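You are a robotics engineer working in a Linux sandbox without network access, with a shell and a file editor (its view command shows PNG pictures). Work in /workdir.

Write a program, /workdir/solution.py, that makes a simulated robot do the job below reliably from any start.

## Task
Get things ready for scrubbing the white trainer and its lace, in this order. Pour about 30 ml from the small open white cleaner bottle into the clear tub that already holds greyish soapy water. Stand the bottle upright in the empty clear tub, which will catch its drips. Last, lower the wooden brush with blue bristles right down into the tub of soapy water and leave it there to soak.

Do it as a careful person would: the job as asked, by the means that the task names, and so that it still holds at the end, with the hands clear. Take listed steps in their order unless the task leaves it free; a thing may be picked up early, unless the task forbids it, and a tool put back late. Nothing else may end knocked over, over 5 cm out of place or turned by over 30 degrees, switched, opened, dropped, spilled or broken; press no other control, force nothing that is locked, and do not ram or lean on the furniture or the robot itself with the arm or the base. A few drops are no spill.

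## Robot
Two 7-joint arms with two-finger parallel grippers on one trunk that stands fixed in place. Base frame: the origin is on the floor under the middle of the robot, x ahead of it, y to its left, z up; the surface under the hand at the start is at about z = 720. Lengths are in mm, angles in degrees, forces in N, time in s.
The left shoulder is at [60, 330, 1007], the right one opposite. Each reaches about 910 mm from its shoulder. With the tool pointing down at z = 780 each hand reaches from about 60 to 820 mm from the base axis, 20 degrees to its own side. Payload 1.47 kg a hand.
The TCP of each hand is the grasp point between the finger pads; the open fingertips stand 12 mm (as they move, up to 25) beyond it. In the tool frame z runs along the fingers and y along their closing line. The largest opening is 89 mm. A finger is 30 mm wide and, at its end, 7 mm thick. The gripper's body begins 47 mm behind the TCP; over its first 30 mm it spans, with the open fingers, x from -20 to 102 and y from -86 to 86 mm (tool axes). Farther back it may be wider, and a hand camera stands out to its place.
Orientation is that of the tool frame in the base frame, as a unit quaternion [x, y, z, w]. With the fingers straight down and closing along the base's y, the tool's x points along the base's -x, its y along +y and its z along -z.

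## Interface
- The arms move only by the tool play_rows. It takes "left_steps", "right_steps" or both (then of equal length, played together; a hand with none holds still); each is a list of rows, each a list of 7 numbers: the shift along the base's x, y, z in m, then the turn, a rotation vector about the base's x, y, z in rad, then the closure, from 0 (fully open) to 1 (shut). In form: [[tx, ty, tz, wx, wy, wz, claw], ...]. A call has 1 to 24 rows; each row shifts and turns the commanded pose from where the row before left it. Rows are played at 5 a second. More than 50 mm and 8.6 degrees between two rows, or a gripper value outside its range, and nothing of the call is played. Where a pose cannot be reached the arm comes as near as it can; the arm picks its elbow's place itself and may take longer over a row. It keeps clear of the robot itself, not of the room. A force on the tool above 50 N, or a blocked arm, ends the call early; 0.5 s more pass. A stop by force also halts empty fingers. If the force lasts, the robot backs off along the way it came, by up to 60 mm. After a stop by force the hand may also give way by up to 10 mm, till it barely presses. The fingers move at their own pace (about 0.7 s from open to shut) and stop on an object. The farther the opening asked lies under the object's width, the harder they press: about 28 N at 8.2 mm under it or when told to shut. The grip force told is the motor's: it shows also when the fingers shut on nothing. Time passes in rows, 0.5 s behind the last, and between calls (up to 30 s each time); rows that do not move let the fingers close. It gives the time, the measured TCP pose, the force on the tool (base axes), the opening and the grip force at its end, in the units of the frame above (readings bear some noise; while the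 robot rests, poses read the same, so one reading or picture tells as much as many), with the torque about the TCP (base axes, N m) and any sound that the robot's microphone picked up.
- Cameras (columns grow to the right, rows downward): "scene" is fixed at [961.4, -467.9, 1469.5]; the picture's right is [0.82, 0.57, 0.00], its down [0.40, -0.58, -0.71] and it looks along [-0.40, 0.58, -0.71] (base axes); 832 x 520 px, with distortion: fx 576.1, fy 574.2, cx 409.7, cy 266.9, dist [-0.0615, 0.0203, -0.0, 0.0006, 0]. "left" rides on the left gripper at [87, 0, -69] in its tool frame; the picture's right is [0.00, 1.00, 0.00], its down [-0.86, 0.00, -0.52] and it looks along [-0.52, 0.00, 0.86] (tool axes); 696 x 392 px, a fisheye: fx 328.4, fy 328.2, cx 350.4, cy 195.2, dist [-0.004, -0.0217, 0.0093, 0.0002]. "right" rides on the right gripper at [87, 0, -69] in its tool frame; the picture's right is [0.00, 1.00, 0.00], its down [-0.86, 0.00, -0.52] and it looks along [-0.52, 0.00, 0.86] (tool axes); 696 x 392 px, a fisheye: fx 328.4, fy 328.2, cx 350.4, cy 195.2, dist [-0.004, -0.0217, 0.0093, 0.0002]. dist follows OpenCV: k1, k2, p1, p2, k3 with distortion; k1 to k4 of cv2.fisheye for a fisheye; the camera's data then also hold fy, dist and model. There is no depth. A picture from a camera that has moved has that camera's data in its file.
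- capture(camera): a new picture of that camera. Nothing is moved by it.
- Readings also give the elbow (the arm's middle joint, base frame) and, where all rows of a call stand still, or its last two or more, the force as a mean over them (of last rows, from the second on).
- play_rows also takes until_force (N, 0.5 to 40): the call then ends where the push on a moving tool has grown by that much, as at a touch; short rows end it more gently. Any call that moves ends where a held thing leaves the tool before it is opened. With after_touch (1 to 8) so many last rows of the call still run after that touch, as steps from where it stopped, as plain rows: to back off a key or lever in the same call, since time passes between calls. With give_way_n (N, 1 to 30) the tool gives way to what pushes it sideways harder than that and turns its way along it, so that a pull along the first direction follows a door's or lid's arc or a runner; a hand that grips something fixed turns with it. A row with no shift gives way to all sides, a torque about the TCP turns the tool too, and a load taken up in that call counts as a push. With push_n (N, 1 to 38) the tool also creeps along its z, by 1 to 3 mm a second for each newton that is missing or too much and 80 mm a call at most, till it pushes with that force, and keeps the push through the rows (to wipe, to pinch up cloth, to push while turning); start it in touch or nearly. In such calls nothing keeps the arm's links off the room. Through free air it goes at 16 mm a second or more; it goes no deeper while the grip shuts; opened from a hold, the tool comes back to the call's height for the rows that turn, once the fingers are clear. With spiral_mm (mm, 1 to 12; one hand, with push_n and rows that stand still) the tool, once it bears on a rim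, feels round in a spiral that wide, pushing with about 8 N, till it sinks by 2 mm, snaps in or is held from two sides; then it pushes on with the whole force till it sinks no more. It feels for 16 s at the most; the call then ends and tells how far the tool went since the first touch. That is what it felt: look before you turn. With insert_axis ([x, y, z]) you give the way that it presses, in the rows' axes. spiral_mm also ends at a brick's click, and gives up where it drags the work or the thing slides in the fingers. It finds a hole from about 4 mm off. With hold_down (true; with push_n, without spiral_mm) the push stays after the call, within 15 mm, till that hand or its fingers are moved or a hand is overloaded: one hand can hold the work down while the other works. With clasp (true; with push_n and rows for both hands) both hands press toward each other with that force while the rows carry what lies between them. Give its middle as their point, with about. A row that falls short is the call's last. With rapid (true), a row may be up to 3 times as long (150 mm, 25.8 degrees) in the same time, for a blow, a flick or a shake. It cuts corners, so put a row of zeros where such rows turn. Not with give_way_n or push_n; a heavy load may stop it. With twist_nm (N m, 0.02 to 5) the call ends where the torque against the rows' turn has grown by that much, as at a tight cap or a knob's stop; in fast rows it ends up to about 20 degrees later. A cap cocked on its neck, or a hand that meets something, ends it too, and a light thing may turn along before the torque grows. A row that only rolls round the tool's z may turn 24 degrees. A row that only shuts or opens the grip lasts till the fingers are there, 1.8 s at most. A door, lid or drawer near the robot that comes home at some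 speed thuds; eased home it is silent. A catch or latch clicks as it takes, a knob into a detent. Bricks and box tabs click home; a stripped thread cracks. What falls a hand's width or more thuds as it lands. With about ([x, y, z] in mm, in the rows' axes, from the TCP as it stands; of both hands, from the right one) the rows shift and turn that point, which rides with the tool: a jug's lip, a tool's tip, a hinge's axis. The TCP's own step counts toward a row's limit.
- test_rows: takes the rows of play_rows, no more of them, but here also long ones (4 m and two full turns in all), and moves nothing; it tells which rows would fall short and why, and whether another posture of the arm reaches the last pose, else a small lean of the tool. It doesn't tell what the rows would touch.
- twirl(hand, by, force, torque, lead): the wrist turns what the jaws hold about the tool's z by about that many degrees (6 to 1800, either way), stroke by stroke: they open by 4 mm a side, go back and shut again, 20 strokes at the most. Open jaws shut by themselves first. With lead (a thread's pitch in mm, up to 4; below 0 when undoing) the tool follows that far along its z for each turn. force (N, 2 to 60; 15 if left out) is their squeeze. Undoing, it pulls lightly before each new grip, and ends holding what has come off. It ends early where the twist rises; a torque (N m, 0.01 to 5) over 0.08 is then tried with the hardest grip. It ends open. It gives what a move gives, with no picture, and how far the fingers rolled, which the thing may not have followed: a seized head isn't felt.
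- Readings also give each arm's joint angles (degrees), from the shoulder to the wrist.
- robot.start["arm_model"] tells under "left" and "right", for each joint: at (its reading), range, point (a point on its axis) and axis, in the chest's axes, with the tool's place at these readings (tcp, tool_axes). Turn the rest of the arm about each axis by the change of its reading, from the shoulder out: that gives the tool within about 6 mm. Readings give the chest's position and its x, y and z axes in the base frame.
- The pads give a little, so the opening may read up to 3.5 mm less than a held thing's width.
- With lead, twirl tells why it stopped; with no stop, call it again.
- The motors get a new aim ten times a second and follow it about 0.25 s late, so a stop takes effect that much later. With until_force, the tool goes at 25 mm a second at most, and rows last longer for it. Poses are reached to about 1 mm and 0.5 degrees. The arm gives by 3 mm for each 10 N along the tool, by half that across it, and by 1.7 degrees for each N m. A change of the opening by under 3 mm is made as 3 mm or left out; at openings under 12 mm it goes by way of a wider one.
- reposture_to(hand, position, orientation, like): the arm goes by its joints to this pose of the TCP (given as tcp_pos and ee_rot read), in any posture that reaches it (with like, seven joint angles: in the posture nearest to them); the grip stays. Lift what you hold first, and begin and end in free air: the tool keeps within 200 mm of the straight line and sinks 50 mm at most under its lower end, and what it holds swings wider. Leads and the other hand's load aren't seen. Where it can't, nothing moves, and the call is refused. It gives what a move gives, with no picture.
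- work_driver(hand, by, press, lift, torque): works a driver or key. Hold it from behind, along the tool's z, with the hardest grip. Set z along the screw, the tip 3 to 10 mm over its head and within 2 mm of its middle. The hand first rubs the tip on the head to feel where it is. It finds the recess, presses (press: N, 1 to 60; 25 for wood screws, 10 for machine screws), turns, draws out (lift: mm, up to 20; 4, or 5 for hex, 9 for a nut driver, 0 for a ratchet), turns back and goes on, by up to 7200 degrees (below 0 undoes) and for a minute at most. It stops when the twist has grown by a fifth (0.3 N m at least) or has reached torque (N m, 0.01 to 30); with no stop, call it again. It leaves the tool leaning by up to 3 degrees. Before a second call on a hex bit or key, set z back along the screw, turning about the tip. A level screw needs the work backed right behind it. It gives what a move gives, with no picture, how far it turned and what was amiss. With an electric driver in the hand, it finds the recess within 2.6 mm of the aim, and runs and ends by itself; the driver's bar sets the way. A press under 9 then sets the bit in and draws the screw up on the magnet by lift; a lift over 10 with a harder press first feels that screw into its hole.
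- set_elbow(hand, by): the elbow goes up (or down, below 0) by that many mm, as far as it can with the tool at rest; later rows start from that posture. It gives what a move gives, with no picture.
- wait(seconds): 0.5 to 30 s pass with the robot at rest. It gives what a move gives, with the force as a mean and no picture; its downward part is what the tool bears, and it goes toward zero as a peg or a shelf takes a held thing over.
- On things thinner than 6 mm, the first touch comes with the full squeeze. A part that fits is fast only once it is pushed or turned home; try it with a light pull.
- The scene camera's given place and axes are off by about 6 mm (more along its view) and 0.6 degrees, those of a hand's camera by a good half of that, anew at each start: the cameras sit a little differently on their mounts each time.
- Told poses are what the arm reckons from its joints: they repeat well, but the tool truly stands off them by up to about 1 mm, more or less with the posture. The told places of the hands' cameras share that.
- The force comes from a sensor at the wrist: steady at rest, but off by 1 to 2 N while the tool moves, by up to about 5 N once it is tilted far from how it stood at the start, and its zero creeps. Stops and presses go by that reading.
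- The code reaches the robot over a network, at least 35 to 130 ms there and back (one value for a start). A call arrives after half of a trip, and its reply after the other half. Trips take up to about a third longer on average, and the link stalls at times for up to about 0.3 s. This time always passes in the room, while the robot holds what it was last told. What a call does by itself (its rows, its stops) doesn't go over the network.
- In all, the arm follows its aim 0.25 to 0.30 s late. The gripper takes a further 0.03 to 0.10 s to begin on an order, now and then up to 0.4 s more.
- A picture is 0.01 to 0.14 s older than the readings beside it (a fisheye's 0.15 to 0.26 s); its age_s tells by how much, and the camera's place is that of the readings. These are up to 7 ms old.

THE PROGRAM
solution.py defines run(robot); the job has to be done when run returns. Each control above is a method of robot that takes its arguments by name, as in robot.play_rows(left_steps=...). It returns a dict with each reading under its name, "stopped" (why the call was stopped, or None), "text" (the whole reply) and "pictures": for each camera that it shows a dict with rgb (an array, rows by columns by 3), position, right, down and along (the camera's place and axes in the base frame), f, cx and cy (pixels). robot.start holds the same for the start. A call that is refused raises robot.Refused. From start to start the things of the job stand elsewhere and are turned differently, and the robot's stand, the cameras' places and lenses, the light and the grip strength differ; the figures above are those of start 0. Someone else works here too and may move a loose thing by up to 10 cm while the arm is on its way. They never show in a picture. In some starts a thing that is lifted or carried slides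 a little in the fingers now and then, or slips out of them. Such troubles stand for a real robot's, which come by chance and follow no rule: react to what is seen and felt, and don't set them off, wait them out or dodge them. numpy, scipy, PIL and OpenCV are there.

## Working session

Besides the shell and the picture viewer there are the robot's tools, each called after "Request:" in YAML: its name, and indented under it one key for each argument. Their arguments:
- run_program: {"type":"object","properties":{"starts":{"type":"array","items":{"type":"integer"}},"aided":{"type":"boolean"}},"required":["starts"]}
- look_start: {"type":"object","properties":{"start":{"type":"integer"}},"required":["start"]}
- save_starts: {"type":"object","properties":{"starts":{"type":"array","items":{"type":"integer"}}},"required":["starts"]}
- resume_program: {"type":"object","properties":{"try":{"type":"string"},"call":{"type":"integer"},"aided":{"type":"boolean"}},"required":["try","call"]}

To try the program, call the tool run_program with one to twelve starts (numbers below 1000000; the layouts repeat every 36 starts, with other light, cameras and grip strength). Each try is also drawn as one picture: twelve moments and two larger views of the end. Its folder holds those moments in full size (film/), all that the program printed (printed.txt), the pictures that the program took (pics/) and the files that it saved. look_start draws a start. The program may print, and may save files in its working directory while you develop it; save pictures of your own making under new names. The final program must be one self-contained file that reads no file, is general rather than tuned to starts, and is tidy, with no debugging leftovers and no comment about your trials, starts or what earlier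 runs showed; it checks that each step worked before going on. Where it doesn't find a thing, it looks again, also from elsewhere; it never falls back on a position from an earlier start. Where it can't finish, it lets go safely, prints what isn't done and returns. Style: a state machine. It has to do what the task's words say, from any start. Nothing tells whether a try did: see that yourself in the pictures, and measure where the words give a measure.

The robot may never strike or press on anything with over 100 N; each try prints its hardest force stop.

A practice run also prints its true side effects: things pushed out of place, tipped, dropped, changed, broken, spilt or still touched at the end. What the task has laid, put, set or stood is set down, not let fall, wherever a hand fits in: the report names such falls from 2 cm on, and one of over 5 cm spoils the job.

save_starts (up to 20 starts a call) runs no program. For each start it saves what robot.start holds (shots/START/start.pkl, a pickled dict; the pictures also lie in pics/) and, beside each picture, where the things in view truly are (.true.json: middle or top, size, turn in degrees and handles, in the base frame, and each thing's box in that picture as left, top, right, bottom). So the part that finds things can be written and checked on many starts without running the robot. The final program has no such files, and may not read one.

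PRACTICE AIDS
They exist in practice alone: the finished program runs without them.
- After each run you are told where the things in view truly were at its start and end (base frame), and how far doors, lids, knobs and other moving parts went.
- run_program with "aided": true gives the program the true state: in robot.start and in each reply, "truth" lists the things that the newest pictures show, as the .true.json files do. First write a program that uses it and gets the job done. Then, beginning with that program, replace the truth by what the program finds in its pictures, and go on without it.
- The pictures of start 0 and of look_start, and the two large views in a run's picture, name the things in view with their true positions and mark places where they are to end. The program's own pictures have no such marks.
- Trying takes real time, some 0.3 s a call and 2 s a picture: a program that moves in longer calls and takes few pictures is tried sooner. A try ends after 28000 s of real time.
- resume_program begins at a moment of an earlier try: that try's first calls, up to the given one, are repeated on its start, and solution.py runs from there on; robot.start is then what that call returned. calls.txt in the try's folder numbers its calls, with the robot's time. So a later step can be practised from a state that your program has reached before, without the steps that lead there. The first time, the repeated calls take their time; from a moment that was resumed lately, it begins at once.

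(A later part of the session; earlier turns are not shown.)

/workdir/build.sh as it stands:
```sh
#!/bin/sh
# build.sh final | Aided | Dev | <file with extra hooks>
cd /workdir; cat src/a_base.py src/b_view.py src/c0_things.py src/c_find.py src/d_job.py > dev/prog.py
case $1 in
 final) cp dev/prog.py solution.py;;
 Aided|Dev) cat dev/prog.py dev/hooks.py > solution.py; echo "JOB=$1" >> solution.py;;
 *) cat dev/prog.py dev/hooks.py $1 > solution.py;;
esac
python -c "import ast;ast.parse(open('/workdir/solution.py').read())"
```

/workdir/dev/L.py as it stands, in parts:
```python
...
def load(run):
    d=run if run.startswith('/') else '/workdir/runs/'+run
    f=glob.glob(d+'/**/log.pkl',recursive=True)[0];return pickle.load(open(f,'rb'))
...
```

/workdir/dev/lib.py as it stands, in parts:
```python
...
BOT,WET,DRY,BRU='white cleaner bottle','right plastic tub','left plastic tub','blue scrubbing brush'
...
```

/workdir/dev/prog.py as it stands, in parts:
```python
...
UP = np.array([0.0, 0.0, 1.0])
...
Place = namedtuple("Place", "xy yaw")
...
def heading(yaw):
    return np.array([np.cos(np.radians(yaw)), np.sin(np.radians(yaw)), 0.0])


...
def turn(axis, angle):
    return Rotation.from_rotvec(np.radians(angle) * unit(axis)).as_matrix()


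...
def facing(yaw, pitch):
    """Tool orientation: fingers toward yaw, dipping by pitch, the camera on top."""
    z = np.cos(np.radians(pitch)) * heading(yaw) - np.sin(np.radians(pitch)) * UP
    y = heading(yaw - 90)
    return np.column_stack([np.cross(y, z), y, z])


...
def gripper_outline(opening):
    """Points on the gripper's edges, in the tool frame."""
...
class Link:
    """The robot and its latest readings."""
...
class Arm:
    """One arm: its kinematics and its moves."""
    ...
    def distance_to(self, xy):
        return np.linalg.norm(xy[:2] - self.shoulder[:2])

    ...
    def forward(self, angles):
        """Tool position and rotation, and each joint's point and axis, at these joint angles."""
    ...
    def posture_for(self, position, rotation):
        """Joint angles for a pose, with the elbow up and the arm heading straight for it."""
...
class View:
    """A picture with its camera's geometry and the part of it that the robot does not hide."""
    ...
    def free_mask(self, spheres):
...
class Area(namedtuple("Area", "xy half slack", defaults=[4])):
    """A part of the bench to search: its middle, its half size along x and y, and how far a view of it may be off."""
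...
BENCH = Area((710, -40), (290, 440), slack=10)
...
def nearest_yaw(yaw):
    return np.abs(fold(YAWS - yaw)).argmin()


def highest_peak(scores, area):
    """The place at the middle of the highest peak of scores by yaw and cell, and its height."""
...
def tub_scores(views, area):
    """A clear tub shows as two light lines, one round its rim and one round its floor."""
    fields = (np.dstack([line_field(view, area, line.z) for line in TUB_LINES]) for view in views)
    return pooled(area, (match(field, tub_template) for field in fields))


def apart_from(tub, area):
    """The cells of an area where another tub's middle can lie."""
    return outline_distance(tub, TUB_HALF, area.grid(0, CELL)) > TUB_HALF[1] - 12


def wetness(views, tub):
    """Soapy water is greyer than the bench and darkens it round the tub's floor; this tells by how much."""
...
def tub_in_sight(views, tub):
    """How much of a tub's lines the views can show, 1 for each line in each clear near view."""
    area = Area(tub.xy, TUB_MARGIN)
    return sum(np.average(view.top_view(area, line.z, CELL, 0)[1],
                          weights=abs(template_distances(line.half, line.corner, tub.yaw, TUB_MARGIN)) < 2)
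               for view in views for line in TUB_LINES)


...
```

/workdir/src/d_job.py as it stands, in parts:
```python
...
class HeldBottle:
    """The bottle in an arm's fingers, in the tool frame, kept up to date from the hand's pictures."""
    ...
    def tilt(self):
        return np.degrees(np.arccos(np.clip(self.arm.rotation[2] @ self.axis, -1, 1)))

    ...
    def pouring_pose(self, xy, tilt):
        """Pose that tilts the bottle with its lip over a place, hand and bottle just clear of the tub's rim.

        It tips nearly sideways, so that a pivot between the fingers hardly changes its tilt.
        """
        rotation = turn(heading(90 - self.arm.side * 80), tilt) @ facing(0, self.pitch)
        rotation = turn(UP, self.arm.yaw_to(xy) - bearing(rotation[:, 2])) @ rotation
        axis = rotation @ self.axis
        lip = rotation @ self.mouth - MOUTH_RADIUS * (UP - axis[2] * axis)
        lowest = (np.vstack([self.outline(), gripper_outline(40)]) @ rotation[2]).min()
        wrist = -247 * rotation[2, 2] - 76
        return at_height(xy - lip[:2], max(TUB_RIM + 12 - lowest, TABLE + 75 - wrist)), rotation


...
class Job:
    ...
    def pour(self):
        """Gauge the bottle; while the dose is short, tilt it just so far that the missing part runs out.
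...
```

Request:
run_program:
  starts: [1000,1001,1002,1003,1004,1005,1006,1007,1008,1009,1010,1011]

```text
start 1000: the program ran to its end; ended at 178 s after 105 calls; force stops 0; side effects: none; picture: runs/021_start1000/film.png
truly, at the start (base frame, mm): white cleaner bottle middle [723.0, 16.0, 777.0], turned 72.0 degrees; right plastic tub middle [580.0, 10.0, 751.0], turned 0.0 degrees; left plastic tub middle [627.0, -152.0, 751.0], turned 97.0 degrees; blue scrubbing brush middle [823.0, 188.0, 737.0], turned 133.0 degrees
truly, at the end (base frame, mm): white cleaner bottle middle [629.0, -152.0, 781.0], turned 62.0 degrees; right plastic tub middle [582.0, 11.0, 751.0], turned -1.0 degrees; left plastic tub middle [627.0, -152.0, 751.0], turned 97.0 degrees; blue scrubbing brush middle [586.0, 13.0, 741.0], turned 89.0 degrees; white shoelace middle [555.0, 429.0, 735.0]; unlaced white trainer middle [680.0, 486.0, 773.0], turned -138.0 degrees; black suede brush middle [630.0, 259.0, 730.0], turned -20.0 degrees; sponge middle [730.0, -330.0, 736.0]; purple toothbrush middle [574.0, 161.0, 728.0], turned 40.0 degrees; red cloth middle [739.0, 354.0, 733.0], its own corners [[571.0, 359.0, 743.0], [752.0, 344.0, 725.0], [831.0, 437.0, 723.0], [788.0, 363.0, 773.0]], 45% lying open
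truly, parts that move: spray bottle trigger turns from 0 (shut) to 20 (open) degrees: -0 at the start, -0 to -0 on the way, -0 at the end
Done: about 30 ml poured, the bottle stands in the empty tub, the brush soaks.

start 1001: the program ran to its end; ended at 316 s after 178 calls; force stops 0; side effects: none; picture: runs/021_start1001/film.png
truly, at the start (base frame, mm): white cleaner bottle middle [755.0, -22.0, 777.0], turned 171.0 degrees; right plastic tub middle [605.0, -68.0, 751.0], turned -99.0 degrees; left plastic tub middle [650.0, -210.0, 751.0], turned -90.0 degrees; blue scrubbing brush middle [803.0, 126.0, 737.0], turned 135.0 degrees
truly, at the end (base frame, mm): white cleaner bottle middle [645.0, -208.0, 781.0], turned 157.0 degrees; right plastic tub middle [605.0, -67.0, 751.0], turned -99.0 degrees; left plastic tub middle [650.0, -210.0, 751.0], turned -90.0 degrees; blue scrubbing brush middle [607.0, -64.0, 741.0], turned 172.0 degrees; white shoelace middle [555.0, 379.0, 735.0]; unlaced white trainer middle [680.0, 436.0, 773.0], turned -138.0 degrees; sponge middle [730.0, -380.0, 736.0]; black suede brush middle [630.0, 209.0, 730.0], turned -20.0 degrees; red cloth middle [739.0, 304.0, 733.0], its own corners [[571.0, 309.0, 743.0], [752.0, 294.0, 725.0], [830.0, 387.0, 723.0], [788.0, 313.0, 773.0]], 45% lying open; purple toothbrush middle [574.0, 111.0, 728.0], turned 40.0 degrees
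truly, parts that move: spray bottle trigger turns from 0 (shut) to 20 (open) degrees: -0 at the start, -0 to -0 on the way, -0 at the end
take_bottle: the bottle has slid too far down
take_brush: the hand met something beside the brush
Done: about 30 ml poured, the bottle stands in the empty tub, the brush soaks.

start 1002: the program ran to its end; ended at 179 s after 106 calls; force stops 0; side effects: none; picture: runs/021_start1002/film.png
truly, at the start (base frame, mm): white cleaner bottle middle [750.0, -2.0, 777.0], turned -56.0 degrees; right plastic tub middle [570.0, 35.0, 751.0], turned -69.0 degrees; left plastic tub middle [606.0, -140.0, 751.0], turned 89.0 degrees; blue scrubbing brush middle [776.0, 190.0, 737.0], turned -124.0 degrees; purple toothbrush middle [574.0, 211.0, 728.0], turned 40.0 degrees
truly, at the end (base frame, mm): white cleaner bottle middle [608.0, -135.0, 781.0], turned -62.0 degrees; right plastic tub middle [570.0, 35.0, 751.0], turned -69.0 degrees; left plastic tub middle [606.0, -140.0, 751.0], turned 89.0 degrees; blue scrubbing brush middle [570.0, 39.0, 741.0], turned -158.0 degrees; white shoelace middle [555.0, 479.0, 735.0]; black suede brush middle [630.0, 309.0, 730.0], turned -20.0 degrees; purple toothbrush middle [574.0, 211.0, 728.0], turned 40.0 degrees; unlaced white trainer middle [680.0, 536.0, 773.0], turned -138.0 degrees; red cloth middle [739.0, 404.0, 733.0], its own corners [[571.0, 409.0, 743.0], [752.0, 394.0, 725.0], [831.0, 487.0, 723.0], [788.0, 413.0, 773.0]], 45% lying open; sponge middle [730.0, -280.0, 736.0]
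truly, parts that move: spray bottle trigger turns from 0 (shut) to 20 (open) degrees: -0 at the start, -0 to -0 on the way, -0 at the end
Done: about 30 ml poured, the bottle stands in the empty tub, the brush soaks.

start 1003: the program ran to its end; ended at 177 s after 105 calls; force stops 0; side effects: none; picture: runs/021_start1003/film.png
truly, at the start (base frame, mm): white cleaner bottle middle [764.0, -158.0, 777.0], turned 12.0 degrees; right plastic tub middle [580.0, 10.0, 751.0], turned 0.0 degrees; left plastic tub middle [602.0, -171.0, 751.0], turned 3.0 degrees; blue scrubbing brush middle [800.0, 190.0, 737.0], turned 41.0 degrees; purple toothbrush middle [574.0, 161.0, 728.0], turned 40.0 degrees
truly, at the end (base frame, mm): white cleaner bottle middle [606.0, -167.0, 781.0], turned 16.0 degrees; right plastic tub middle [580.0, 10.0, 751.0], turned 0.0 degrees; left plastic tub middle [602.0, -171.0, 751.0], turned 3.0 degrees; blue scrubbing brush middle [580.0, 17.0, 741.0], turned -90.0 degrees; white shoelace middle [555.0, 429.0, 735.0]; unlaced white trainer middle [680.0, 486.0, 773.0], turned -138.0 degrees; black suede brush middle [630.0, 259.0, 730.0], turned -20.0 degrees; sponge middle [730.0, -330.0, 736.0]; purple toothbrush middle [574.0, 161.0, 728.0], turned 40.0 degrees; red cloth middle [739.0, 354.0, 733.0], its own corners [[571.0, 359.0, 743.0], [752.0, 344.0, 725.0], [831.0, 437.0, 723.0], [788.0, 363.0, 773.0]], 45% lying open
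truly, parts that move: spray bottle trigger turns from 0 (shut) to 20 (open) degrees: -0 at the start, -0 to -0 on the way, -0 at the end; small spray bottle trigger turns from 0 (shut) to 20 (open) degrees: -0 at the start, -0 to -0 on the way, -0 at the end
Done: about 34 ml poured, the bottle stands in the empty tub, the brush soaks.

start 1004: the program ran to its end; ended at 535 s after 276 calls; force stops 0; side effects: cleaner bottle tipped; cleaner bottle is still touched; picture: runs/021_start1004/film.png
truly, at the start (base frame, mm): white cleaner bottle middle [927.0, -175.0, 777.0], turned 63.0 degrees; right plastic tub middle [526.0, -233.0, 751.0], turned -89.0 degrees; left plastic tub middle [612.0, -367.0, 751.0], turned 86.0 degrees; blue scrubbing brush middle [733.0, -65.0, 737.0], turned -18.0 degrees; purple toothbrush middle [574.0, -39.0, 728.0], turned 40.0 degrees; white shoelace middle [555.0, 229.0, 735.0]; black suede brush middle [630.0, 59.0, 730.0], turned -20.0 degrees
truly, at the end (base frame, mm): white cleaner bottle middle [569.0, -280.0, 859.0], turned 61.0 degrees; right plastic tub middle [526.0, -233.0, 751.0], turned -89.0 degrees; left plastic tub middle [612.0, -367.0, 751.0], turned 86.0 degrees; blue scrubbing brush middle [733.0, -65.0, 737.0], turned -18.0 degrees; purple toothbrush middle [574.0, -39.0, 728.0], turned 40.0 degrees; sponge middle [730.0, -530.0, 736.0]; lace loop middle [590.0, 617.0, 813.0]; lace end middle [607.0, 643.0, 814.0]; white shoelace middle [555.0, 229.0, 735.0]; lace loop middle [574.0, 669.0, 817.0]; black suede brush middle [630.0, 59.0, 730.0], turned -20.0 degrees; white bottle cap middle [900.0, -230.0, 734.0], turned -90.0 degrees; unlaced white trainer middle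 [680.0, 286.0, 773.0], turned -138.0 degrees; laced white trainer middle [584.0, 640.0, 777.0], turned -2.0 degrees; black polishing block middle [923.0, -377.0, 742.0], turned -94.0 degrees; pale soft brush middle [850.0, -550.0, 737.0], turned -98.0 degrees
truly, parts that move: spray bottle trigger turns from 0 (shut) to 20 (open) degrees: -0 at the start, -0 to -0 on the way, -0 at the end
pour: the right hand fell short of its aim
recover: the right hand fell short of its aim
recover: the right hand fell short of its aim
pour: the right hand fell short of its aim
recover: the right hand fell short of its aim
pour: the right hand fell short of its aim
recover: the right hand fell short of its aim
recover: the right hand fell short of its aim
recover: the right hand fell short of its aim
pour: the right hand fell short of its aim
recover: the right hand fell short of its aim
recover: the right hand fell short of its aim
pour: the right hand fell short of its aim
Not done: pouring the cleaner; standing the bottle in the empty tub; putting the brush in the soapy water
give_up: the right hand fell short of its aim

start 1005: the program ran to its end; ended at 278 s after 160 calls; force stops 0; side effects: none; picture: runs/021_start1005/film.png
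truly, at the start (base frame, mm): white cleaner bottle middle [878.0, 72.0, 777.0], turned 165.0 degrees; right plastic tub middle [630.0, 10.0, 751.0], turned 0.0 degrees; left plastic tub middle [723.0, -178.0, 751.0], turned -76.0 degrees; blue scrubbing brush middle [770.0, 137.0, 737.0], turned -150.0 degrees
truly, at the end (base frame, mm): white cleaner bottle middle [722.0, -179.0, 781.0], turned 142.0 degrees; right plastic tub middle [630.0, 10.0, 751.0], turned 0.0 degrees; left plastic tub middle [723.0, -178.0, 751.0], turned -76.0 degrees; blue scrubbing brush middle [630.0, 14.0, 741.0], turned 89.0 degrees; white shoelace middle [605.0, 430.0, 735.0]; unlaced white trainer middle [730.0, 486.0, 773.0], turned -138.0 degrees; black suede brush middle [680.0, 259.0, 730.0], turned -20.0 degrees; purple toothbrush middle [624.0, 162.0, 728.0], turned 40.0 degrees; sponge middle [780.0, -330.0, 736.0]; red cloth middle [789.0, 354.0, 733.0], its own corners [[621.0, 359.0, 743.0], [802.0, 344.0, 725.0], [880.0, 437.0, 723.0], [838.0, 363.0, 773.0]], 45% lying open
truly, parts that move: spray bottle trigger turns from 0 (shut) to 20 (open) degrees: -0 at the start, -0 to -0 on the way, -0 at the end
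take_bottle: the bottle has slid too far down
Done: about 29 ml poured, the bottle stands in the empty tub, the brush soaks.

start 1006: the program ran to its end; ended at 181 s after 105 calls; force stops 0; side effects: none; picture: runs/021_start1006/film.png
truly, at the start (base frame, mm): white cleaner bottle middle [866.0, 97.0, 777.0], turned 154.0 degrees; right plastic tub middle [599.0, 3.0, 751.0], turned -112.0 degrees; left plastic tub middle [650.0, -160.0, 751.0], turned -90.0 degrees; blue scrubbing brush middle [747.0, 137.0, 737.0], turned 82.0 degrees; purple toothbrush middle [574.0, 162.0, 728.0], turned 40.0 degrees; black suede brush middle [630.0, 259.0, 730.0], turned -20.0 degrees; white shoelace middle [555.0, 430.0, 735.0]
truly, at the end (base frame, mm): white cleaner bottle middle [648.0, -155.0, 781.0], turned 132.0 degrees; right plastic tub middle [599.0, 3.0, 751.0], turned -112.0 degrees; left plastic tub middle [650.0, -160.0, 751.0], turned -90.0 degrees; blue scrubbing brush middle [600.0, 3.0, 741.0], turned 158.0 degrees; white shoelace middle [555.0, 430.0, 735.0]; unlaced white trainer middle [680.0, 486.0, 773.0], turned -138.0 degrees; black suede brush middle [630.0, 259.0, 730.0], turned -20.0 degrees; sponge middle [730.0, -330.0, 736.0]; purple toothbrush middle [574.0, 162.0, 728.0], turned 40.0 degrees; red cloth middle [739.0, 354.0, 733.0], its own corners [[571.0, 359.0, 743.0], [752.0, 344.0, 725.0], [830.0, 437.0, 723.0], [788.0, 363.0, 773.0]], 45% lying open
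truly, parts that move: spray bottle trigger turns from 0 (shut) to 20 (open) degrees: -0 at the start, -0 to -0 on the way, -0 at the end
Done: about 30 ml poured, the bottle stands in the empty tub, the brush soaks.

start 1007: the program ran to its end; ended at 211 s after 129 calls; force stops 0; side effects: none; picture: runs/021_start1007/film.png
truly, at the start (base frame, mm): white cleaner bottle middle [821.0, -58.0, 777.0], turned 150.0 degrees; right plastic tub middle [642.0, -10.0, 751.0], turned -70.0 degrees; left plastic tub middle [700.0, -160.0, 751.0], turned -90.0 degrees; blue scrubbing brush middle [864.0, 190.0, 737.0], turned 81.0 degrees
truly, at the end (base frame, mm): white cleaner bottle middle [700.0, -159.0, 781.0], turned 146.0 degrees; right plastic tub middle [641.0, -9.0, 751.0], turned -70.0 degrees; left plastic tub middle [700.0, -160.0, 751.0], turned -90.0 degrees; blue scrubbing brush middle [643.0, -6.0, 741.0], turned 20.0 degrees; white shoelace middle [605.0, 429.0, 735.0]; unlaced white trainer middle [730.0, 486.0, 773.0], turned -138.0 degrees; black suede brush middle [680.0, 259.0, 730.0], turned -20.0 degrees; purple toothbrush middle [624.0, 161.0, 728.0], turned 40.0 degrees; sponge middle [780.0, -330.0, 736.0]; red cloth middle [789.0, 354.0, 733.0], its own corners [[621.0, 359.0, 743.0], [802.0, 344.0, 725.0], [881.0, 437.0, 723.0], [838.0, 363.0, 773.0]], 45% lying open
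truly, parts that move: spray bottle trigger turns from 0 (shut) to 20 (open) degrees: -0 at the start, -0 to -0 on the way, -0 at the end
Done: about 30 ml poured, the bottle stands in the empty tub, the brush soaks.

start 1008: the program ran to its end; ended at 214 s after 129 calls; force stops 0; side effects: none; picture: runs/021_start1008/film.png
truly, at the start (base frame, mm): white cleaner bottle middle [848.0, -51.0, 777.0], turned -92.0 degrees; right plastic tub middle [590.0, 67.0, 751.0], turned -96.0 degrees; left plastic tub middle [665.0, -136.0, 751.0], turned 82.0 degrees; blue scrubbing brush middle [863.0, 192.0, 737.0], turned 77.0 degrees; purple toothbrush middle [624.0, 212.0, 728.0], turned 40.0 degrees
truly, at the end (base frame, mm): white cleaner bottle middle [665.0, -129.0, 781.0], turned -91.0 degrees; right plastic tub middle [590.0, 68.0, 751.0], turned -96.0 degrees; left plastic tub middle [665.0, -136.0, 751.0], turned 82.0 degrees; blue scrubbing brush middle [589.0, 72.0, 741.0], turned -6.0 degrees; white shoelace middle [605.0, 480.0, 735.0]; black suede brush middle [680.0, 309.0, 730.0], turned -20.0 degrees; purple toothbrush middle [624.0, 212.0, 728.0], turned 40.0 degrees; unlaced white trainer middle [730.0, 536.0, 773.0], turned -138.0 degrees; red cloth middle [789.0, 404.0, 733.0], its own corners [[621.0, 409.0, 743.0], [802.0, 394.0, 725.0], [880.0, 487.0, 723.0], [838.0, 413.0, 773.0]], 45% lying open; sponge middle [780.0, -280.0, 736.0]
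truly, parts that move: spray bottle trigger turns from 0 (shut) to 20 (open) degrees: -0 at the start, -0 to -0 on the way, -0 at the end; small spray bottle trigger turns from 0 (shut) to 20 (open) degrees: -0 at the start, -0 to -0 on the way, -0 at the end
Done: about 30 ml poured, the bottle stands in the empty tub, the brush soaks.

start 1009: the program ran to its end; ended at 218 s after 128 calls; force stops 0; side effects: none; picture: runs/021_start1009/film.png
truly, at the start (base frame, mm): white cleaner bottle middle [769.0, 53.0, 777.0], turned -140.0 degrees; right plastic tub middle [615.0, 2.0, 751.0], turned -94.0 degrees; left plastic tub middle [700.0, -160.0, 751.0], turned -90.0 degrees; blue scrubbing brush middle [872.0, 136.0, 737.0], turned -37.0 degrees; purple toothbrush middle [624.0, 161.0, 728.0], turned 40.0 degrees; black suede brush middle [680.0, 259.0, 730.0], turned -20.0 degrees
truly, at the end (base frame, mm): white cleaner bottle middle [703.0, -161.0, 781.0], turned -153.0 degrees; right plastic tub middle [615.0, 2.0, 751.0], turned -94.0 degrees; left plastic tub middle [700.0, -160.0, 751.0], turned -90.0 degrees; blue scrubbing brush middle [614.0, 3.0, 741.0], turned -4.0 degrees; white shoelace middle [605.0, 429.0, 735.0]; unlaced white trainer middle [730.0, 486.0, 773.0], turned -138.0 degrees; black suede brush middle [680.0, 259.0, 730.0], turned -20.0 degrees; purple toothbrush middle [624.0, 161.0, 728.0], turned 40.0 degrees; sponge middle [780.0, -330.0, 736.0]; red cloth middle [789.0, 354.0, 733.0], its own corners [[621.0, 359.0, 743.0], [802.0, 344.0, 725.0], [881.0, 437.0, 723.0], [838.0, 363.0, 773.0]], 45% lying open
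truly, parts that move: spray bottle trigger turns from 0 (shut) to 20 (open) degrees: -0 at the start, -0 to -0 on the way, -0 at the end
Done: about 32 ml poured, the bottle stands in the empty tub, the brush soaks.

start 1010: the program ran to its end; ended at 352 s after 197 calls; force stops 0; side effects: none; picture: runs/021_start1010/film.png
truly, at the start (base frame, mm): white cleaner bottle middle [889.0, 25.0, 777.0], turned 115.0 degrees; right plastic tub middle [580.0, 10.0, 751.0], turned 0.0 degrees; left plastic tub middle [629.0, -173.0, 751.0], turned -81.0 degrees; blue scrubbing brush middle [762.0, 166.0, 737.0], turned 107.0 degrees; purple toothbrush middle [574.0, 161.0, 728.0], turned 40.0 degrees; black suede brush middle [630.0, 259.0, 730.0], turned -20.0 degrees; white shoelace middle [555.0, 429.0, 735.0]; red cloth middle [739.0, 354.0, 733.0], its own corners [[571.0, 359.0, 743.0], [752.0, 344.0, 725.0], [831.0, 437.0, 723.0], [788.0, 363.0, 773.0]], 45% lying open; unlaced white trainer middle [680.0, 486.0, 773.0], turned -138.0 degrees; sponge middle [730.0, -330.0, 736.0]
truly, at the end (base frame, mm): white cleaner bottle middle [642.0, -171.0, 781.0], turned 103.0 degrees; right plastic tub middle [583.0, 10.0, 751.0], turned 0.0 degrees; left plastic tub middle [629.0, -173.0, 751.0], turned -81.0 degrees; blue scrubbing brush middle [586.0, 7.0, 741.0], turned 90.0 degrees; white shoelace middle [555.0, 429.0, 735.0]; unlaced white trainer middle [680.0, 486.0, 773.0], turned -138.0 degrees; black suede brush middle [630.0, 259.0, 730.0], turned -20.0 degrees; sponge middle [730.0, -330.0, 736.0]; purple toothbrush middle [574.0, 161.0, 728.0], turned 40.0 degrees; red cloth middle [739.0, 354.0, 733.0], its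 own corners [[571.0, 359.0, 743.0], [752.0, 344.0, 725.0], [831.0, 437.0, 723.0], [788.0, 363.0, 773.0]], 45% lying open
truly, parts that move: spray bottle trigger turns from 0 (shut) to 20 (open) degrees: -0 at the start, -0 to -0 on the way, -0 at the end
take_bottle: the bottle has slid too far down
take_brush: the held thing has slipped
survey: the soapy tub is not told from the empty one
Done: about 31 ml poured, the bottle stands in the empty tub, the brush soaks.

start 1011: the program ran to its end; ended at 183 s after 106 calls; force stops 0; side effects: none; picture: runs/021_start1011/film.png
truly, at the start (base frame, mm): white cleaner bottle middle [735.0, -82.0, 777.0], turned -34.0 degrees; right plastic tub middle [630.0, -40.0, 751.0], turned 0.0 degrees; left plastic tub middle [796.0, -204.0, 751.0], turned -88.0 degrees; blue scrubbing brush middle [843.0, 97.0, 737.0], turned -164.0 degrees; purple toothbrush middle [624.0, 111.0, 728.0], turned 40.0 degrees
truly, at the end (base frame, mm): white cleaner bottle middle [795.0, -205.0, 781.0], turned -41.0 degrees; right plastic tub middle [630.0, -40.0, 751.0], turned 0.0 degrees; left plastic tub middle [796.0, -204.0, 751.0], turned -88.0 degrees; blue scrubbing brush middle [633.0, -35.0, 741.0], turned 90.0 degrees; white shoelace middle [605.0, 379.0, 735.0]; unlaced white trainer middle [730.0, 436.0, 773.0], turned -138.0 degrees; black suede brush middle [680.0, 209.0, 730.0], turned -20.0 degrees; sponge middle [780.0, -380.0, 736.0]
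truly, parts that move: spray bottle trigger turns from 0 (shut) to 20 (open) degrees: -0 at the start, -0 to -0 on the way, -0 at the end; small spray bottle trigger turns from 0 (shut) to 20 (open) degrees: -0 at the start, -0 to -0 on the way, -0 at the end
Done: about 30 ml poured, the bottle stands in the empty tub, the brush soaks.
```

View /workdir/runs/021_start1004/film.png

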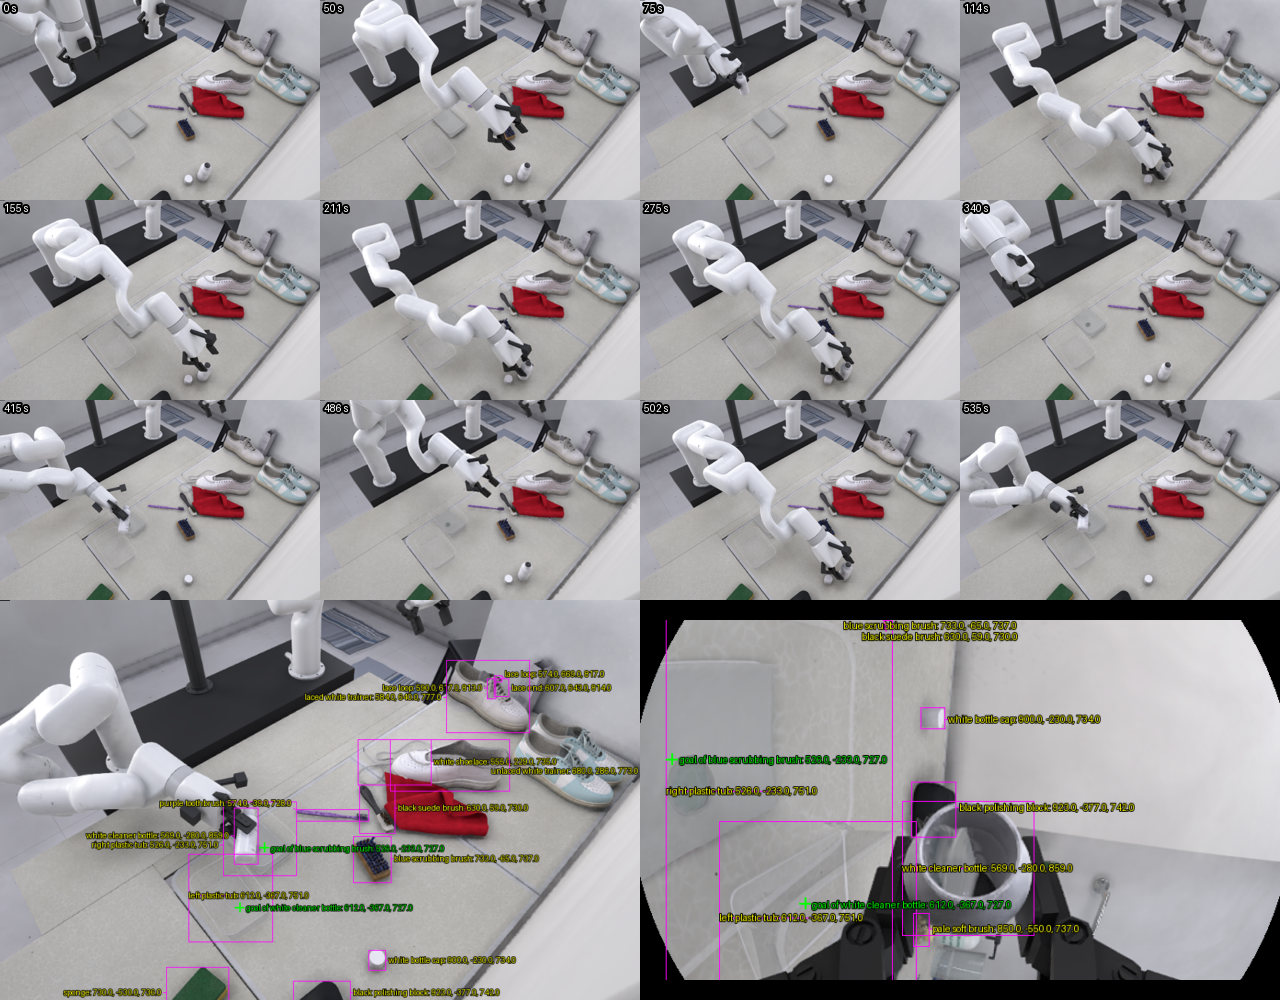

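```bash
cd /workdir; sed -n 30,62p runs/021_start1004/calls.txt | cut -c1-260; ls runs | grep -E "start(68|32)$"
```

```text
30 58.6 s capture
31 58.7 s capture
32 62.3 s play_rows
33 63.4 s wait
34 63.4 s capture
35 67.2 s play_rows
36 68.2 s wait
37 68.2 s capture
38 73.9 s play_rows
39 74.9 s wait
40 75.0 s capture
41 75.1 s capture
42 78.9 s play_rows
43 82.8 s play_rows
44 83.9 s wait
45 84.0 s capture
46 84.0 s capture
47 90.7 s play_rows
48 91.5 s play_rows
49 92.2 s play_rows
50 97.0 s play_rows
51 98.2 s play_rows
52 102.0 s play_rows
53 108.1 s play_rows
54 109.9 s play_rows
55 112.4 s play_rows
56 114.3 s play_rows
57 116.9 s play_rows
58 118.3 s play_rows
59 121.8 s reposture_to
60 122.9 s wait
61 122.9 s capture
62 123.0 s capture
013_start68
014_start68
```

```bash
cd /workdir; cat > dev/x4.py <<'E'
class X(Dev):
    def recover(s):
        for n,st,r in s.link.robot.moves[-7:]:
            h=s.arm.name
            print(n,st[-3:],np.round(r[h+'_tcp_pos']),np.round(r[h+'_joint angles']),np.round(r[h+'_elbow']),[l[:400] for l in r['text'].split('\n') if 'short' in l or 'reach' in l])
        return None
JOB=X
E
./build.sh dev/x4.py; python -c "
import pickle,glob
s=pickle.load(open(glob.glob('shots/32/start.pkl')[0],'rb'));print(s['arm_model']['right']['range'])"
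```

```text
[[-175.0, 175.0], [-116.0, 118.0], [-175.0, 175.0], [-3.0, 181.0], [-175.0, 175.0], [-95.0, 178.0], [-175.0, 175.0]]
```

Request:
run_program:
  starts: [1004]
  aided: true

```text
start 1004: the program ran to its end; ended at 85 s after 47 calls; force stops 0; side effects: cleaner bottle tipped; cleaner bottle is still touched; picture: runs/022_start1004/film.png
truly, at the start (base frame, mm): white cleaner bottle middle [927.0, -175.0, 777.0], turned 63.0 degrees; right plastic tub middle [526.0, -233.0, 751.0], turned -89.0 degrees; left plastic tub middle [612.0, -367.0, 751.0], turned 86.0 degrees; blue scrubbing brush middle [733.0, -65.0, 737.0], turned -18.0 degrees; purple toothbrush middle [574.0, -39.0, 728.0], turned 40.0 degrees; white shoelace middle [555.0, 229.0, 735.0]; black suede brush middle [630.0, 59.0, 730.0], turned -20.0 degrees
truly, at the end (base frame, mm): white cleaner bottle middle [570.0, -280.0, 859.0], turned 62.0 degrees; right plastic tub middle [526.0, -233.0, 751.0], turned -89.0 degrees; left plastic tub middle [612.0, -367.0, 751.0], turned 86.0 degrees; blue scrubbing brush middle [733.0, -65.0, 737.0], turned -18.0 degrees; purple toothbrush middle [574.0, -39.0, 728.0], turned 40.0 degrees; sponge middle [730.0, -530.0, 736.0]; lace loop middle [590.0, 617.0, 813.0]; lace end middle [607.0, 643.0, 814.0]; white shoelace middle [555.0, 229.0, 735.0]; lace loop middle [574.0, 669.0, 817.0]; black suede brush middle [630.0, 59.0, 730.0], turned -20.0 degrees; white bottle cap middle [900.0, -230.0, 734.0], turned -90.0 degrees; unlaced white trainer middle [680.0, 286.0, 773.0], turned -138.0 degrees; laced white trainer middle [584.0, 640.0, 777.0], turned -2.0 degrees; black polishing block middle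 [923.0, -377.0, 742.0], turned -94.0 degrees; pale soft brush middle [850.0, -550.0, 737.0], turned -98.0 degrees
truly, parts that move: spray bottle trigger turns from 0 (shut) to 20 (open) degrees: -0 at the start, -0 to -0 on the way, -0 at the end
pour: the right hand fell short of its aim
wait ['run', 'take_bottle', 'look'] [ 918. -176.  925.] [10. 64.  1. 54. -2.  8.  1.] [ 341. -281. 1091.] []
play_rows ['look_over', 'move', 'play'] [ 388. -260.  924.] [-152.   47.  141.  172. -134.    8.  105.] [ -90. -446. 1236.] []
wait ['look_over', 'look_here', 'look'] [ 389. -260.  925.] [-152.   47.  141.  172. -134.    8.  105.] [ -89. -447. 1237.] []
play_rows ['pour', 'move', 'play'] [ 518. -236.  865.] [ -86.   25.   91.  148. -158.   24.  136.] [ 120. -448. 1274.] []
play_rows ['pour', 'tilt_bottle', 'play'] [ 548. -271.  843.] [ -91.   74.   75.  149. -175.   42.   24.] [ 107. -616. 1073.] []
wait ['pour', 'look_here', 'look'] [ 549. -271.  843.] [ -91.   74.   75.  149. -175.   42.   24.] [ 107. -616. 1073.] []
play_rows ['pour', 'tilt_bottle', 'play'] [ 553. -278.  863.] [-108.  118.   64.  148. -176.   38.  -40.] [  26. -581.  851.] []
[53.9, 52.2] [(0.0, 53.1)]
```

```bash
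cd /workdir/dev; ls ../shots/32 ../shots/32/pics; python - <<'E'
from L import *
import json
for k in range(36):
    T={}
    for f in glob.glob(f'/workdir/shots/{k}/**/*.true.json',recursive=True):
        j=json.load(open(f));j=j['things'] if isinstance(j,dict) else j
        for t in j: T[t['name']]=t
    if not all(n in T for n in(BOT,WET,DRY,BRU)): print(k,'missing',[n for n in(BOT,WET,DRY,BRU) if n not in T]);continue
    P={n:np.array(T[n]['centre'][:2]) for n in(BOT,WET,DRY,BRU)}
    S={'L':np.array([60,330]),'R':np.array([60,-330])};d=lambda a,n:np.linalg.norm(P[n]-S[a])
    a=min(S,key=lambda a:max(d(a,BOT)-50,d(a,WET),d(a,DRY)));b=min(S,key=lambda a:max(d(a,BRU),d(a,WET)))
    o='R' if a=='L' else 'L'
    print(k,a,'bot %.0f wet %.0f dry %.0f'%tuple(d(a,n) for n in(BOT,WET,DRY)),'| other %.0f %.0f %.0f |'%tuple(d(o,n) for n in(BOT,WET,DRY)),b,'brush %.0f wet %.0f'%(d(b,BRU),d(b,WET)))
E
```

```text
../shots/32:
pics
start.pkl

../shots/32/pics:
000_left.json
000_left.png
000_left.true.json
000_right.json
000_right.png
000_right.true.json
000_scene.json
000_scene.png
000_scene.true.json
0 R bot 836 wet 662 dry 635 | other 875 592 764 | L brush 815 wet 592
1 R bot 806 wet 647 dry 662 | other 761 645 806 | L brush 835 wet 645
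2 L bot 883 wet 611 dry 759 | other 902 621 590 | L brush 721 wet 611
3 R bot 719 wet 640 dry 747 | other 791 680 909 | L brush 817 wet 680
4 L bot 758 wet 586 dry 736 | other 931 650 630 | L brush 685 wet 586
5 R bot 724 wet 603 dry 559 | other 847 609 746 | L brush 772 wet 609
6 R bot 789 wet 657 dry 614 | other 693 652 767 | L brush 770 wet 652
7 L bot 807 wet 607 dry 736 | other 982 658 630 | L brush 751 wet 607
8 R bot 832 wet 660 dry 677 | other 914 611 777 | L brush 764 wet 611
9 L bot 858 wet 571 dry 736 | other 1031 576 561 | L brush 747 wet 571
10 R bot 730 wet 615 dry 669 | other 726 533 781 | L brush 745 wet 533
11 L bot 865 wet 632 dry 767 | other 927 646 614 | L brush 710 wet 632
12 L bot 884 wet 650 dry 793 | other 932 638 615 | L brush 766 wet 650
13 R bot 845 wet 621 dry 580 | other 868 611 750 | L brush 796 wet 611
14 L bot 823 wet 586 dry 736 | other 959 650 630 | L brush 712 wet 586
15 L bot 884 wet 605 dry 707 | other 984 719 649 | L brush 768 wet 605
16 R bot 753 wet 636 dry 662 | other 795 620 806 | L brush 829 wet 620
17 R bot 750 wet 621 dry 614 | other 839 611 767 | L brush 660 wet 611
18 L bot 882 wet 611 dry 764 | other 969 621 590 | L brush 719 wet 611
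19 L bot 877 wet 611 dry 767 | other 941 621 614 | L brush 741 wet 611
20 R bot 751 wet 590 dry 602 | other 935 648 800 | L brush 765 wet 648
21 R bot 768 wet 647 dry 614 | other 776 647 767 | L brush 750 wet 647
22 R bot 786 wet 664 dry 623 | other 856 654 782 | L brush 799 wet 654
23 L bot 855 wet 611 dry 793 | other 873 621 639 | L brush 754 wet 611
24 R bot 825 wet 650 dry 630 | other 832 586 736 | L brush 730 wet 586
25 L bot 861 wet 611 dry 820 | other 988 621 664 | L brush 771 wet 611
26 L bot 821 wet 680 dry 839 | other 919 640 635 | L brush 752 wet 680
27 L bot 811 wet 644 dry 781 | other 846 611 616 | L brush 751 wet 644
28 R bot 748 wet 621 dry 594 | other 734 611 744 | L brush 776 wet 611
29 R bot 760 wet 605 dry 602 | other 779 675 800 | L brush 770 wet 675
30 R bot 764 wet 627 dry 578 | other 766 589 720 | L brush 730 wet 589
31 R bot 725 wet 621 dry 565 | other 857 611 738 | L brush 753 wet 611
32 R bot 881 wet 476 dry 553 | other 1003 731 889 | R brush 723 wet 476
33 L bot 858 wet 654 dry 835 | other 911 664 680 | L brush 736 wet 654
34 L bot 839 wet 630 dry 767 | other 912 634 614 | L brush 714 wet 630
35 R bot 808 wet 664 dry 662 | other 854 674 806 | L brush 816 wet 674
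```

```bash
cd /workdir/dev; ../build.sh dev/x4.py; python - <<'E'
from L import *
rows=[];pour=[]
for d in sorted(glob.glob('/workdir/runs/01[5689]*')+glob.glob('/workdir/runs/02[02]*')):
    try: log,moves,doses=load(d)
    except Exception: continue
    for n,st,r in moves:
        if n!='play_rows': continue
        for h,s in(('left',1),('right',-1)):
            p=np.array(r[h+'_tcp_pos']);q=np.array(r[h+'_joint angles'])
            if r[h+'_grip_width']<50:
                D=np.hypot(p[0]-60,p[1]-s*330)
                if 'look_over' in st: rows.append((round(D),d[-4:],h[0],q.round().astype(int).tolist()))
                if 'tilt_bottle' in st: pour.append((round(max(abs(q[[0,2,4,6]]).max()-175,q[1]-118,q[3]-181,-95-q[5])),round(D),d[-4:],h[0],q.round().astype(int).tolist()))
for r in sorted(rows)[:40:3]: print(r)
print()
for r in sorted(pour)[::-1][:14]: print(r)
E
```

```text
(336, '1004', 'r', [-152, 47, 141, 172, -134, 8, 105])
(447, 'rt50', 'l', [8, -8, 17, 168, -6, -35, 5])
(452, 'rt56', 'r', [10, -12, 14, 164, -13, -20, 12])
(452, 'rt56', 'r', [12, -6, 15, 167, -2, -36, 3])
(456, 'rt62', 'l', [25, -7, 24, 166, -5, -33, 6])
(456, 'rt64', 'r', [19, -5, -1, 166, 1, -37, 0])
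(456, 'rt69', 'l', [8, -11, 35, 163, -24, -26, 21])
(457, 'rt38', 'l', [14, -6, 34, 166, -9, -36, 8])
(457, 'rt48', 'l', [18, -7, 31, 166, -6, -34, 7])
(457, 'rt62', 'l', [24, -6, 24, 166, -5, -35, 5])
(457, 'rt69', 'l', [12, -6, 36, 166, -7, -37, 7])
(464, 'rt51', 'l', [14, -9, 6, 162, -4, -23, 4])
(470, 'rt61', 'l', [13, -2, 18, 164, -1, -38, 1])
(471, 'rt54', 'l', [15, -3, 16, 163, -1, -35, 2])

(0, 496, '1004', 'r', [-108, 118, 64, 148, -176, 38, -40])
(0, 492, '1004', 'r', [-91, 74, 75, 149, -175, 42, 24])
(-11, 608, 'rt50', 'l', [31, 53, -12, 125, -4, -84, -91])
(-12, 619, 'rt51', 'l', [34, 56, -19, 122, 1, -83, -86])
(-12, 616, 'rt63', 'l', [46, 53, -2, 123, -5, -82, -100])
(-12, 610, 'rt62', 'l', [52, 53, -7, 124, -3, -83, -95])
(-13, 617, 'rt52', 'r', [81, 65, -42, 123, 6, -82, -64])
(-14, 617, 'rt67', 'r', [50, 52, -7, 124, -5, -81, -95])
(-14, 615, 'rt56', 'r', [35, 53, -12, 124, -1, -81, -89])
(-15, 634, 'rt55', 'l', [40, 56, -16, 119, -2, -80, -88])
(-15, 633, 'rt65', 'r', [43, 58, -27, 120, 0, -80, -79])
(-15, 628, 'rt54', 'l', [38, 54, -15, 121, -3, -80, -87])
(-15, 621, 'rt60', 'r', [50, 52, -7, 123, -6, -80, -92])
(-16, 637, 'rt67', 'r', [44, 56, -20, 119, -1, -79, -84])
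```

```bash
cd /workdir/dev; python - <<'E'
import re
p='/workdir/src/d_job.py';s=open(p).read()
s=s.replace('''        It tips nearly sideways, so that a pivot between the fingers hardly changes its tilt.
        """
        rotation = turn(heading(90 - self.arm.side * 80), tilt) @ facing(0, self.pitch)
''','''        It tips nearly sideways, so that a pivot between the fingers hardly changes its tilt; close to the shoulder
        it tips more forward, which bends the wrist less.
        """
        sideways = np.interp(self.arm.distance_to(xy), (440, 590), (50, 80))
        rotation = turn(heading(90 - self.arm.side * sideways), tilt) @ facing(0, self.pitch)
''')
open(p,'w').write(s)
E
../build.sh dev/x4.py; python - <<'E'
from L import *
import types
st=pickle.load(open('/workdir/shots/32/start.pkl','rb'))
link=Link(types.SimpleNamespace(start=st));arm=Arm(link,'right')
def track(q,P,R):
    for _ in range(60):
        p,r,pts,ax=arm.forward(q);e=np.r_[P-p,200*Rotation.from_matrix(R@r.T).as_rotvec()]
        if np.linalg.norm(e)<.2:break
        J=np.vstack([np.cross(ax,p-pts).T,200*ax.T]);d=J.T@np.linalg.solve(J@J.T+25*np.eye(6),e);q=q+np.degrees(d*min(1,.2/abs(d).max()))
    return q
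hb=HeldBottle.__new__(HeldBottle);hb.arm=arm;R0=facing(0,35);hb.axis=R0.T@UP;hb.mouth=R0.T@np.array([7,0,42.])
for D in (430,450,476,500,530,560,590,620,680):
    xy=arm.shoulder[:2]+D*heading(12)[:2]
    q=arm.posture_for(*hb.pouring_pose(xy,0));q0=q.copy();qs=[]
    for t in range(0,101,4):
        P,R=hb.pouring_pose(xy,t);q=track(q,P,R);qs.append(q)
    qs=np.array(qs);lip=P+R@hb.mouth
    print(D,q0.round(),q.round(),'J4max %.0f J6min %.0f mouth z %.0f'%(qs[:,3].max(),qs[:,5].min(),lip[2]))
E
```

```text
430 [ 12.   9.   0. 171.   0. -55.   0.] [  12.   33.   -8.  160.   -8.  -79. -121.] J4max 171 J6min -79 mouth z 826
450 [ 12.  11.   0. 167.   0. -53.   0.] [  17.   36.  -13.  156.   -8.  -79. -116.] J4max 167 J6min -79 mouth z 827
476 [ 12.  13.  -0. 162.   0. -50.   0.] [  22.   40.  -18.  151.   -7.  -81. -108.] J4max 162 J6min -81 mouth z 831
500 [ 12.  15.  -0. 158.   0. -48.   0.] [  25.   44.  -21.  146.   -6.  -83. -101.] J4max 158 J6min -83 mouth z 837
530 [ 12.  18.  -0. 152.   0. -45.   0.] [ 27.  48. -23. 139.  -4. -84. -94.] J4max 152 J6min -84 mouth z 844
560 [ 12.  21.  -0. 146.   0. -42.   0.] [ 29.  53. -25. 132.  -1. -85. -87.] J4max 146 J6min -85 mouth z 850
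590 [ 12.  24.  -0. 140.   0. -39.   0.] [ 30.  59. -27. 123.   2. -86. -82.] J4max 140 J6min -86 mouth z 856
620 [ 12.  27.  -0. 133.   0. -36.   0.] [ 31.  61. -29. 117.   3. -81. -79.] J4max 133 J6min -81 mouth z 856
680 [ 12.  34.  -0. 120.   0. -29.   0.] [ 33.  67. -34. 104.   4. -72. -74.] J4max 120 J6min -72 mouth z 856
```

```bash
cd /workdir/dev; ls ../runs/021_start1010/pics | grep png | tr '\n' ' '; cat ../runs/021_start1010/pics/$(ls ../runs/021_start1010/pics | grep json | sed -n 8p); grep -n reposture ../runs/021_start1010/calls.txt | cut -d' ' -f1 | tr '\n' ' '
```

```text
000_left.png 000_right.png 000_scene.png 005_left.png 006_right.png 007_scene.png 011_left.png 012_right.png 017_left.png 018_right.png 024_left.png 025_scene.png 028_left.png 029_scene.png 034_left.png 035_scene.png 038_left.png 042_left.png 051_left.png 052_right.png 053_scene.png 057_left.png 059_right.png 064_left.png 065_right.png 071_left.png 072_scene.png 075_left.png 076_scene.png 080_left.png 081_scene.png 084_left.png 088_left.png 091_left.png 092_scene.png 097_left.png 098_scene.png 105_left.png 106_scene.png 109_left.png 110_scene.png 113_left.png 114_scene.png 121_left.png 122_scene.png 126_left.png 127_scene.png 131_left.png 132_scene.png 137_left.png 138_scene.png 147_left.png 148_right.png 149_scene.png 153_left.png 154_right.png 158_left.png 159_right.png 166_left.png 167_right.png 168_scene.png 172_left.png 173_right.png 177_left.png 178_right.png 183_left.png 184_scene.png 188_left.png 189_scene.png 194_left.png 195_scene.png 201_left.png 202_scene.png 205_left.png 206_scene.png 212_left.png 213_scene.png {"position": [582.4, -229.2, 1089.6], "right": [0.2773, -0.9608, 0.0009], "down": [-0.9433, -0.2725, -0.1894], "along": [0.1822, 0.0517, -0.9819], "f": 328.4, "cx":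 350.4, "cy": 195.2, "fy": 328.2, "dist": [-0.004, -0.0217, 0.0093, 0.0002], "model": "fisheye", "age_s": 0.24}1:1 2:2 7:7 8:8 12:12 13:13 17:17 19:19 42:42 47:47 48:48 52:52 53:53 57:57 59:59 110:110 130:130 135:135 136:136 140:140 141:141 146:146 147:147 152:152 153:153 157:157 158:158 162:162 163:163 197:197 
```

```bash
cd /workdir/dev; cat >> L.py <<'E'

import json
def pic(run,name):
    d=f'/workdir/runs/{run}/pics/{name}';j=json.load(open(d+'.json'));j['rgb']=cv2.imread(d+'.png')[...,::-1];v=View(j)
    if v.fisheye:
        z=v.axes[2]*0.86+v.axes[1]*-0.52;x=-0.52*v.axes[2]-0.86*v.axes[1];R=Rotation.from_matrix(np.column_stack([x,v.axes[0],z])).as_matrix();p=v.origin-R@(87,0,-69)
        o=gripper_outline(70);v.free=v.free_mask([(q,9.) for q in p+np.vstack([o,o*(0,1,1)])@R.T])
    return v
E
python - <<'E'
from L import *
for names in ('005_left 006_right 011_left 012_right 017_left 018_right','147_left 148_right 153_left 154_right 158_left 159_right','166_left 167_right 172_left 173_right 177_left 178_right'):
    vs=[pic('021_start1010',n) for n in names.split()]
    sc=tub_scores(vs,BENCH)
    for _ in range(2):
        tub,s=highest_peak(sc,BENCH);sc=sc*apart_from(tub,BENCH)
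        own=[]
        for v in vs:
            a=Area(tub.xy,16);p,ss=highest_peak(tub_scores([v],a)[[nearest_yaw(tub.yaw)]],a);own.append((np.round(p.xy-tub.xy).tolist(),round(wetness([v],tub),2),round(wetness([v],Place(p.xy,tub.yaw)),2)))
        print(tub.xy.round(),round(tub.yaw),'%.2f w %.3f'%(s/tub_in_sight(vs,tub),wetness(vs,tub)),own)
    if names[:3]=='147': cv2.imwrite('/workdir/view/a.png',np.vstack([np.hstack([v.rgb for v in vs[i:i+2]]) for i in (0,2)])[...,::-1])
E
```

```text
[ 636. -173.] 10 0.65 w 0.048 [([-7.0, 3.0], np.float64(0.09), np.float64(0.1)), ([4.0, -0.0], np.float64(0.04), np.float64(0.04)), ([-8.0, -0.0], np.float64(0.06), np.float64(0.06)), ([5.0, -0.0], np.float64(0.03), np.float64(0.03)), ([-7.0, -0.0], np.float64(0.07), np.float64(0.08)), ([4.0, 0.0], np.float64(0.04), np.float64(0.04))]
[584.   9.] 90 0.66 w 0.154 [([-3.0, 0.0], np.float64(0.14), np.float64(0.19)), ([8.0, -1.0], np.float64(0.12), np.float64(0.19)), ([-6.0, -2.0], np.float64(0.2), np.float64(0.25)), ([7.0, 3.0], np.float64(0.14), np.float64(0.28)), ([-5.0, -1.0], 0.0, 0.0), ([4.0, 2.0], 0.0, 0.0)]
[ 634. -174.] 9 0.60 w 0.114 [([-5.0, 4.0], np.float64(0.12), np.float64(0.14)), ([6.0, -0.0], np.float64(0.08), np.float64(0.08)), ([-6.0, -1.0], np.float64(0.09), np.float64(0.09)), ([6.0, 1.0], np.float64(0.15), np.float64(0.13)), ([-5.0, -1.0], np.float64(0.14), np.float64(0.18)), ([6.0, 1.0], np.float64(0.13), np.float64(0.12))]
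[584.  10.] 90 0.59 w 0.139 [([-4.0, 1.0], np.float64(0.11), np.float64(0.12)), ([7.0, -2.0], np.float64(0.12), np.float64(0.13)), ([-6.0, -1.0], np.float64(0.15), np.float64(0.19)), ([7.0, -0.0], np.float64(0.16), np.float64(0.18)), ([-5.0, -3.0], 0.0, 0.0), ([5.0, 2.0], np.float64(0.16), np.float64(0.16))]
[ 636. -173.] 10 0.62 w 0.093 [([-7.0, 4.0], np.float64(0.11), np.float64(0.13)), ([5.0, -1.0], np.float64(0.07), np.float64(0.07)), ([-7.0, -0.0], np.float64(0.08), np.float64(0.09)), ([5.0, 0.0], np.float64(0.11), np.float64(0.13)), ([-6.0, -0.0], np.float64(0.13), np.float64(0.17)), ([4.0, 0.0], np.float64(0.05), np.float64(0.05))]
[584.   9.] 90 0.60 w 0.139 [([-4.0, 2.0], np.float64(0.1), np.float64(0.12)), ([7.0, -1.0], np.float64(0.12), np.float64(0.13)), ([-6.0, -1.0], np.float64(0.14), np.float64(0.17)), ([6.0, 1.0], np.float64(0.17), np.float64(0.2)), ([-5.0, -1.0], 0.0, 0.0), ([4.0, 2.0], 0.0, 0.0)][ WARN:0@34.821] global loadsave.cpp:1063 imwrite_ Unsupported depth image for selected encoder is fallbacked to CV_8U.
```

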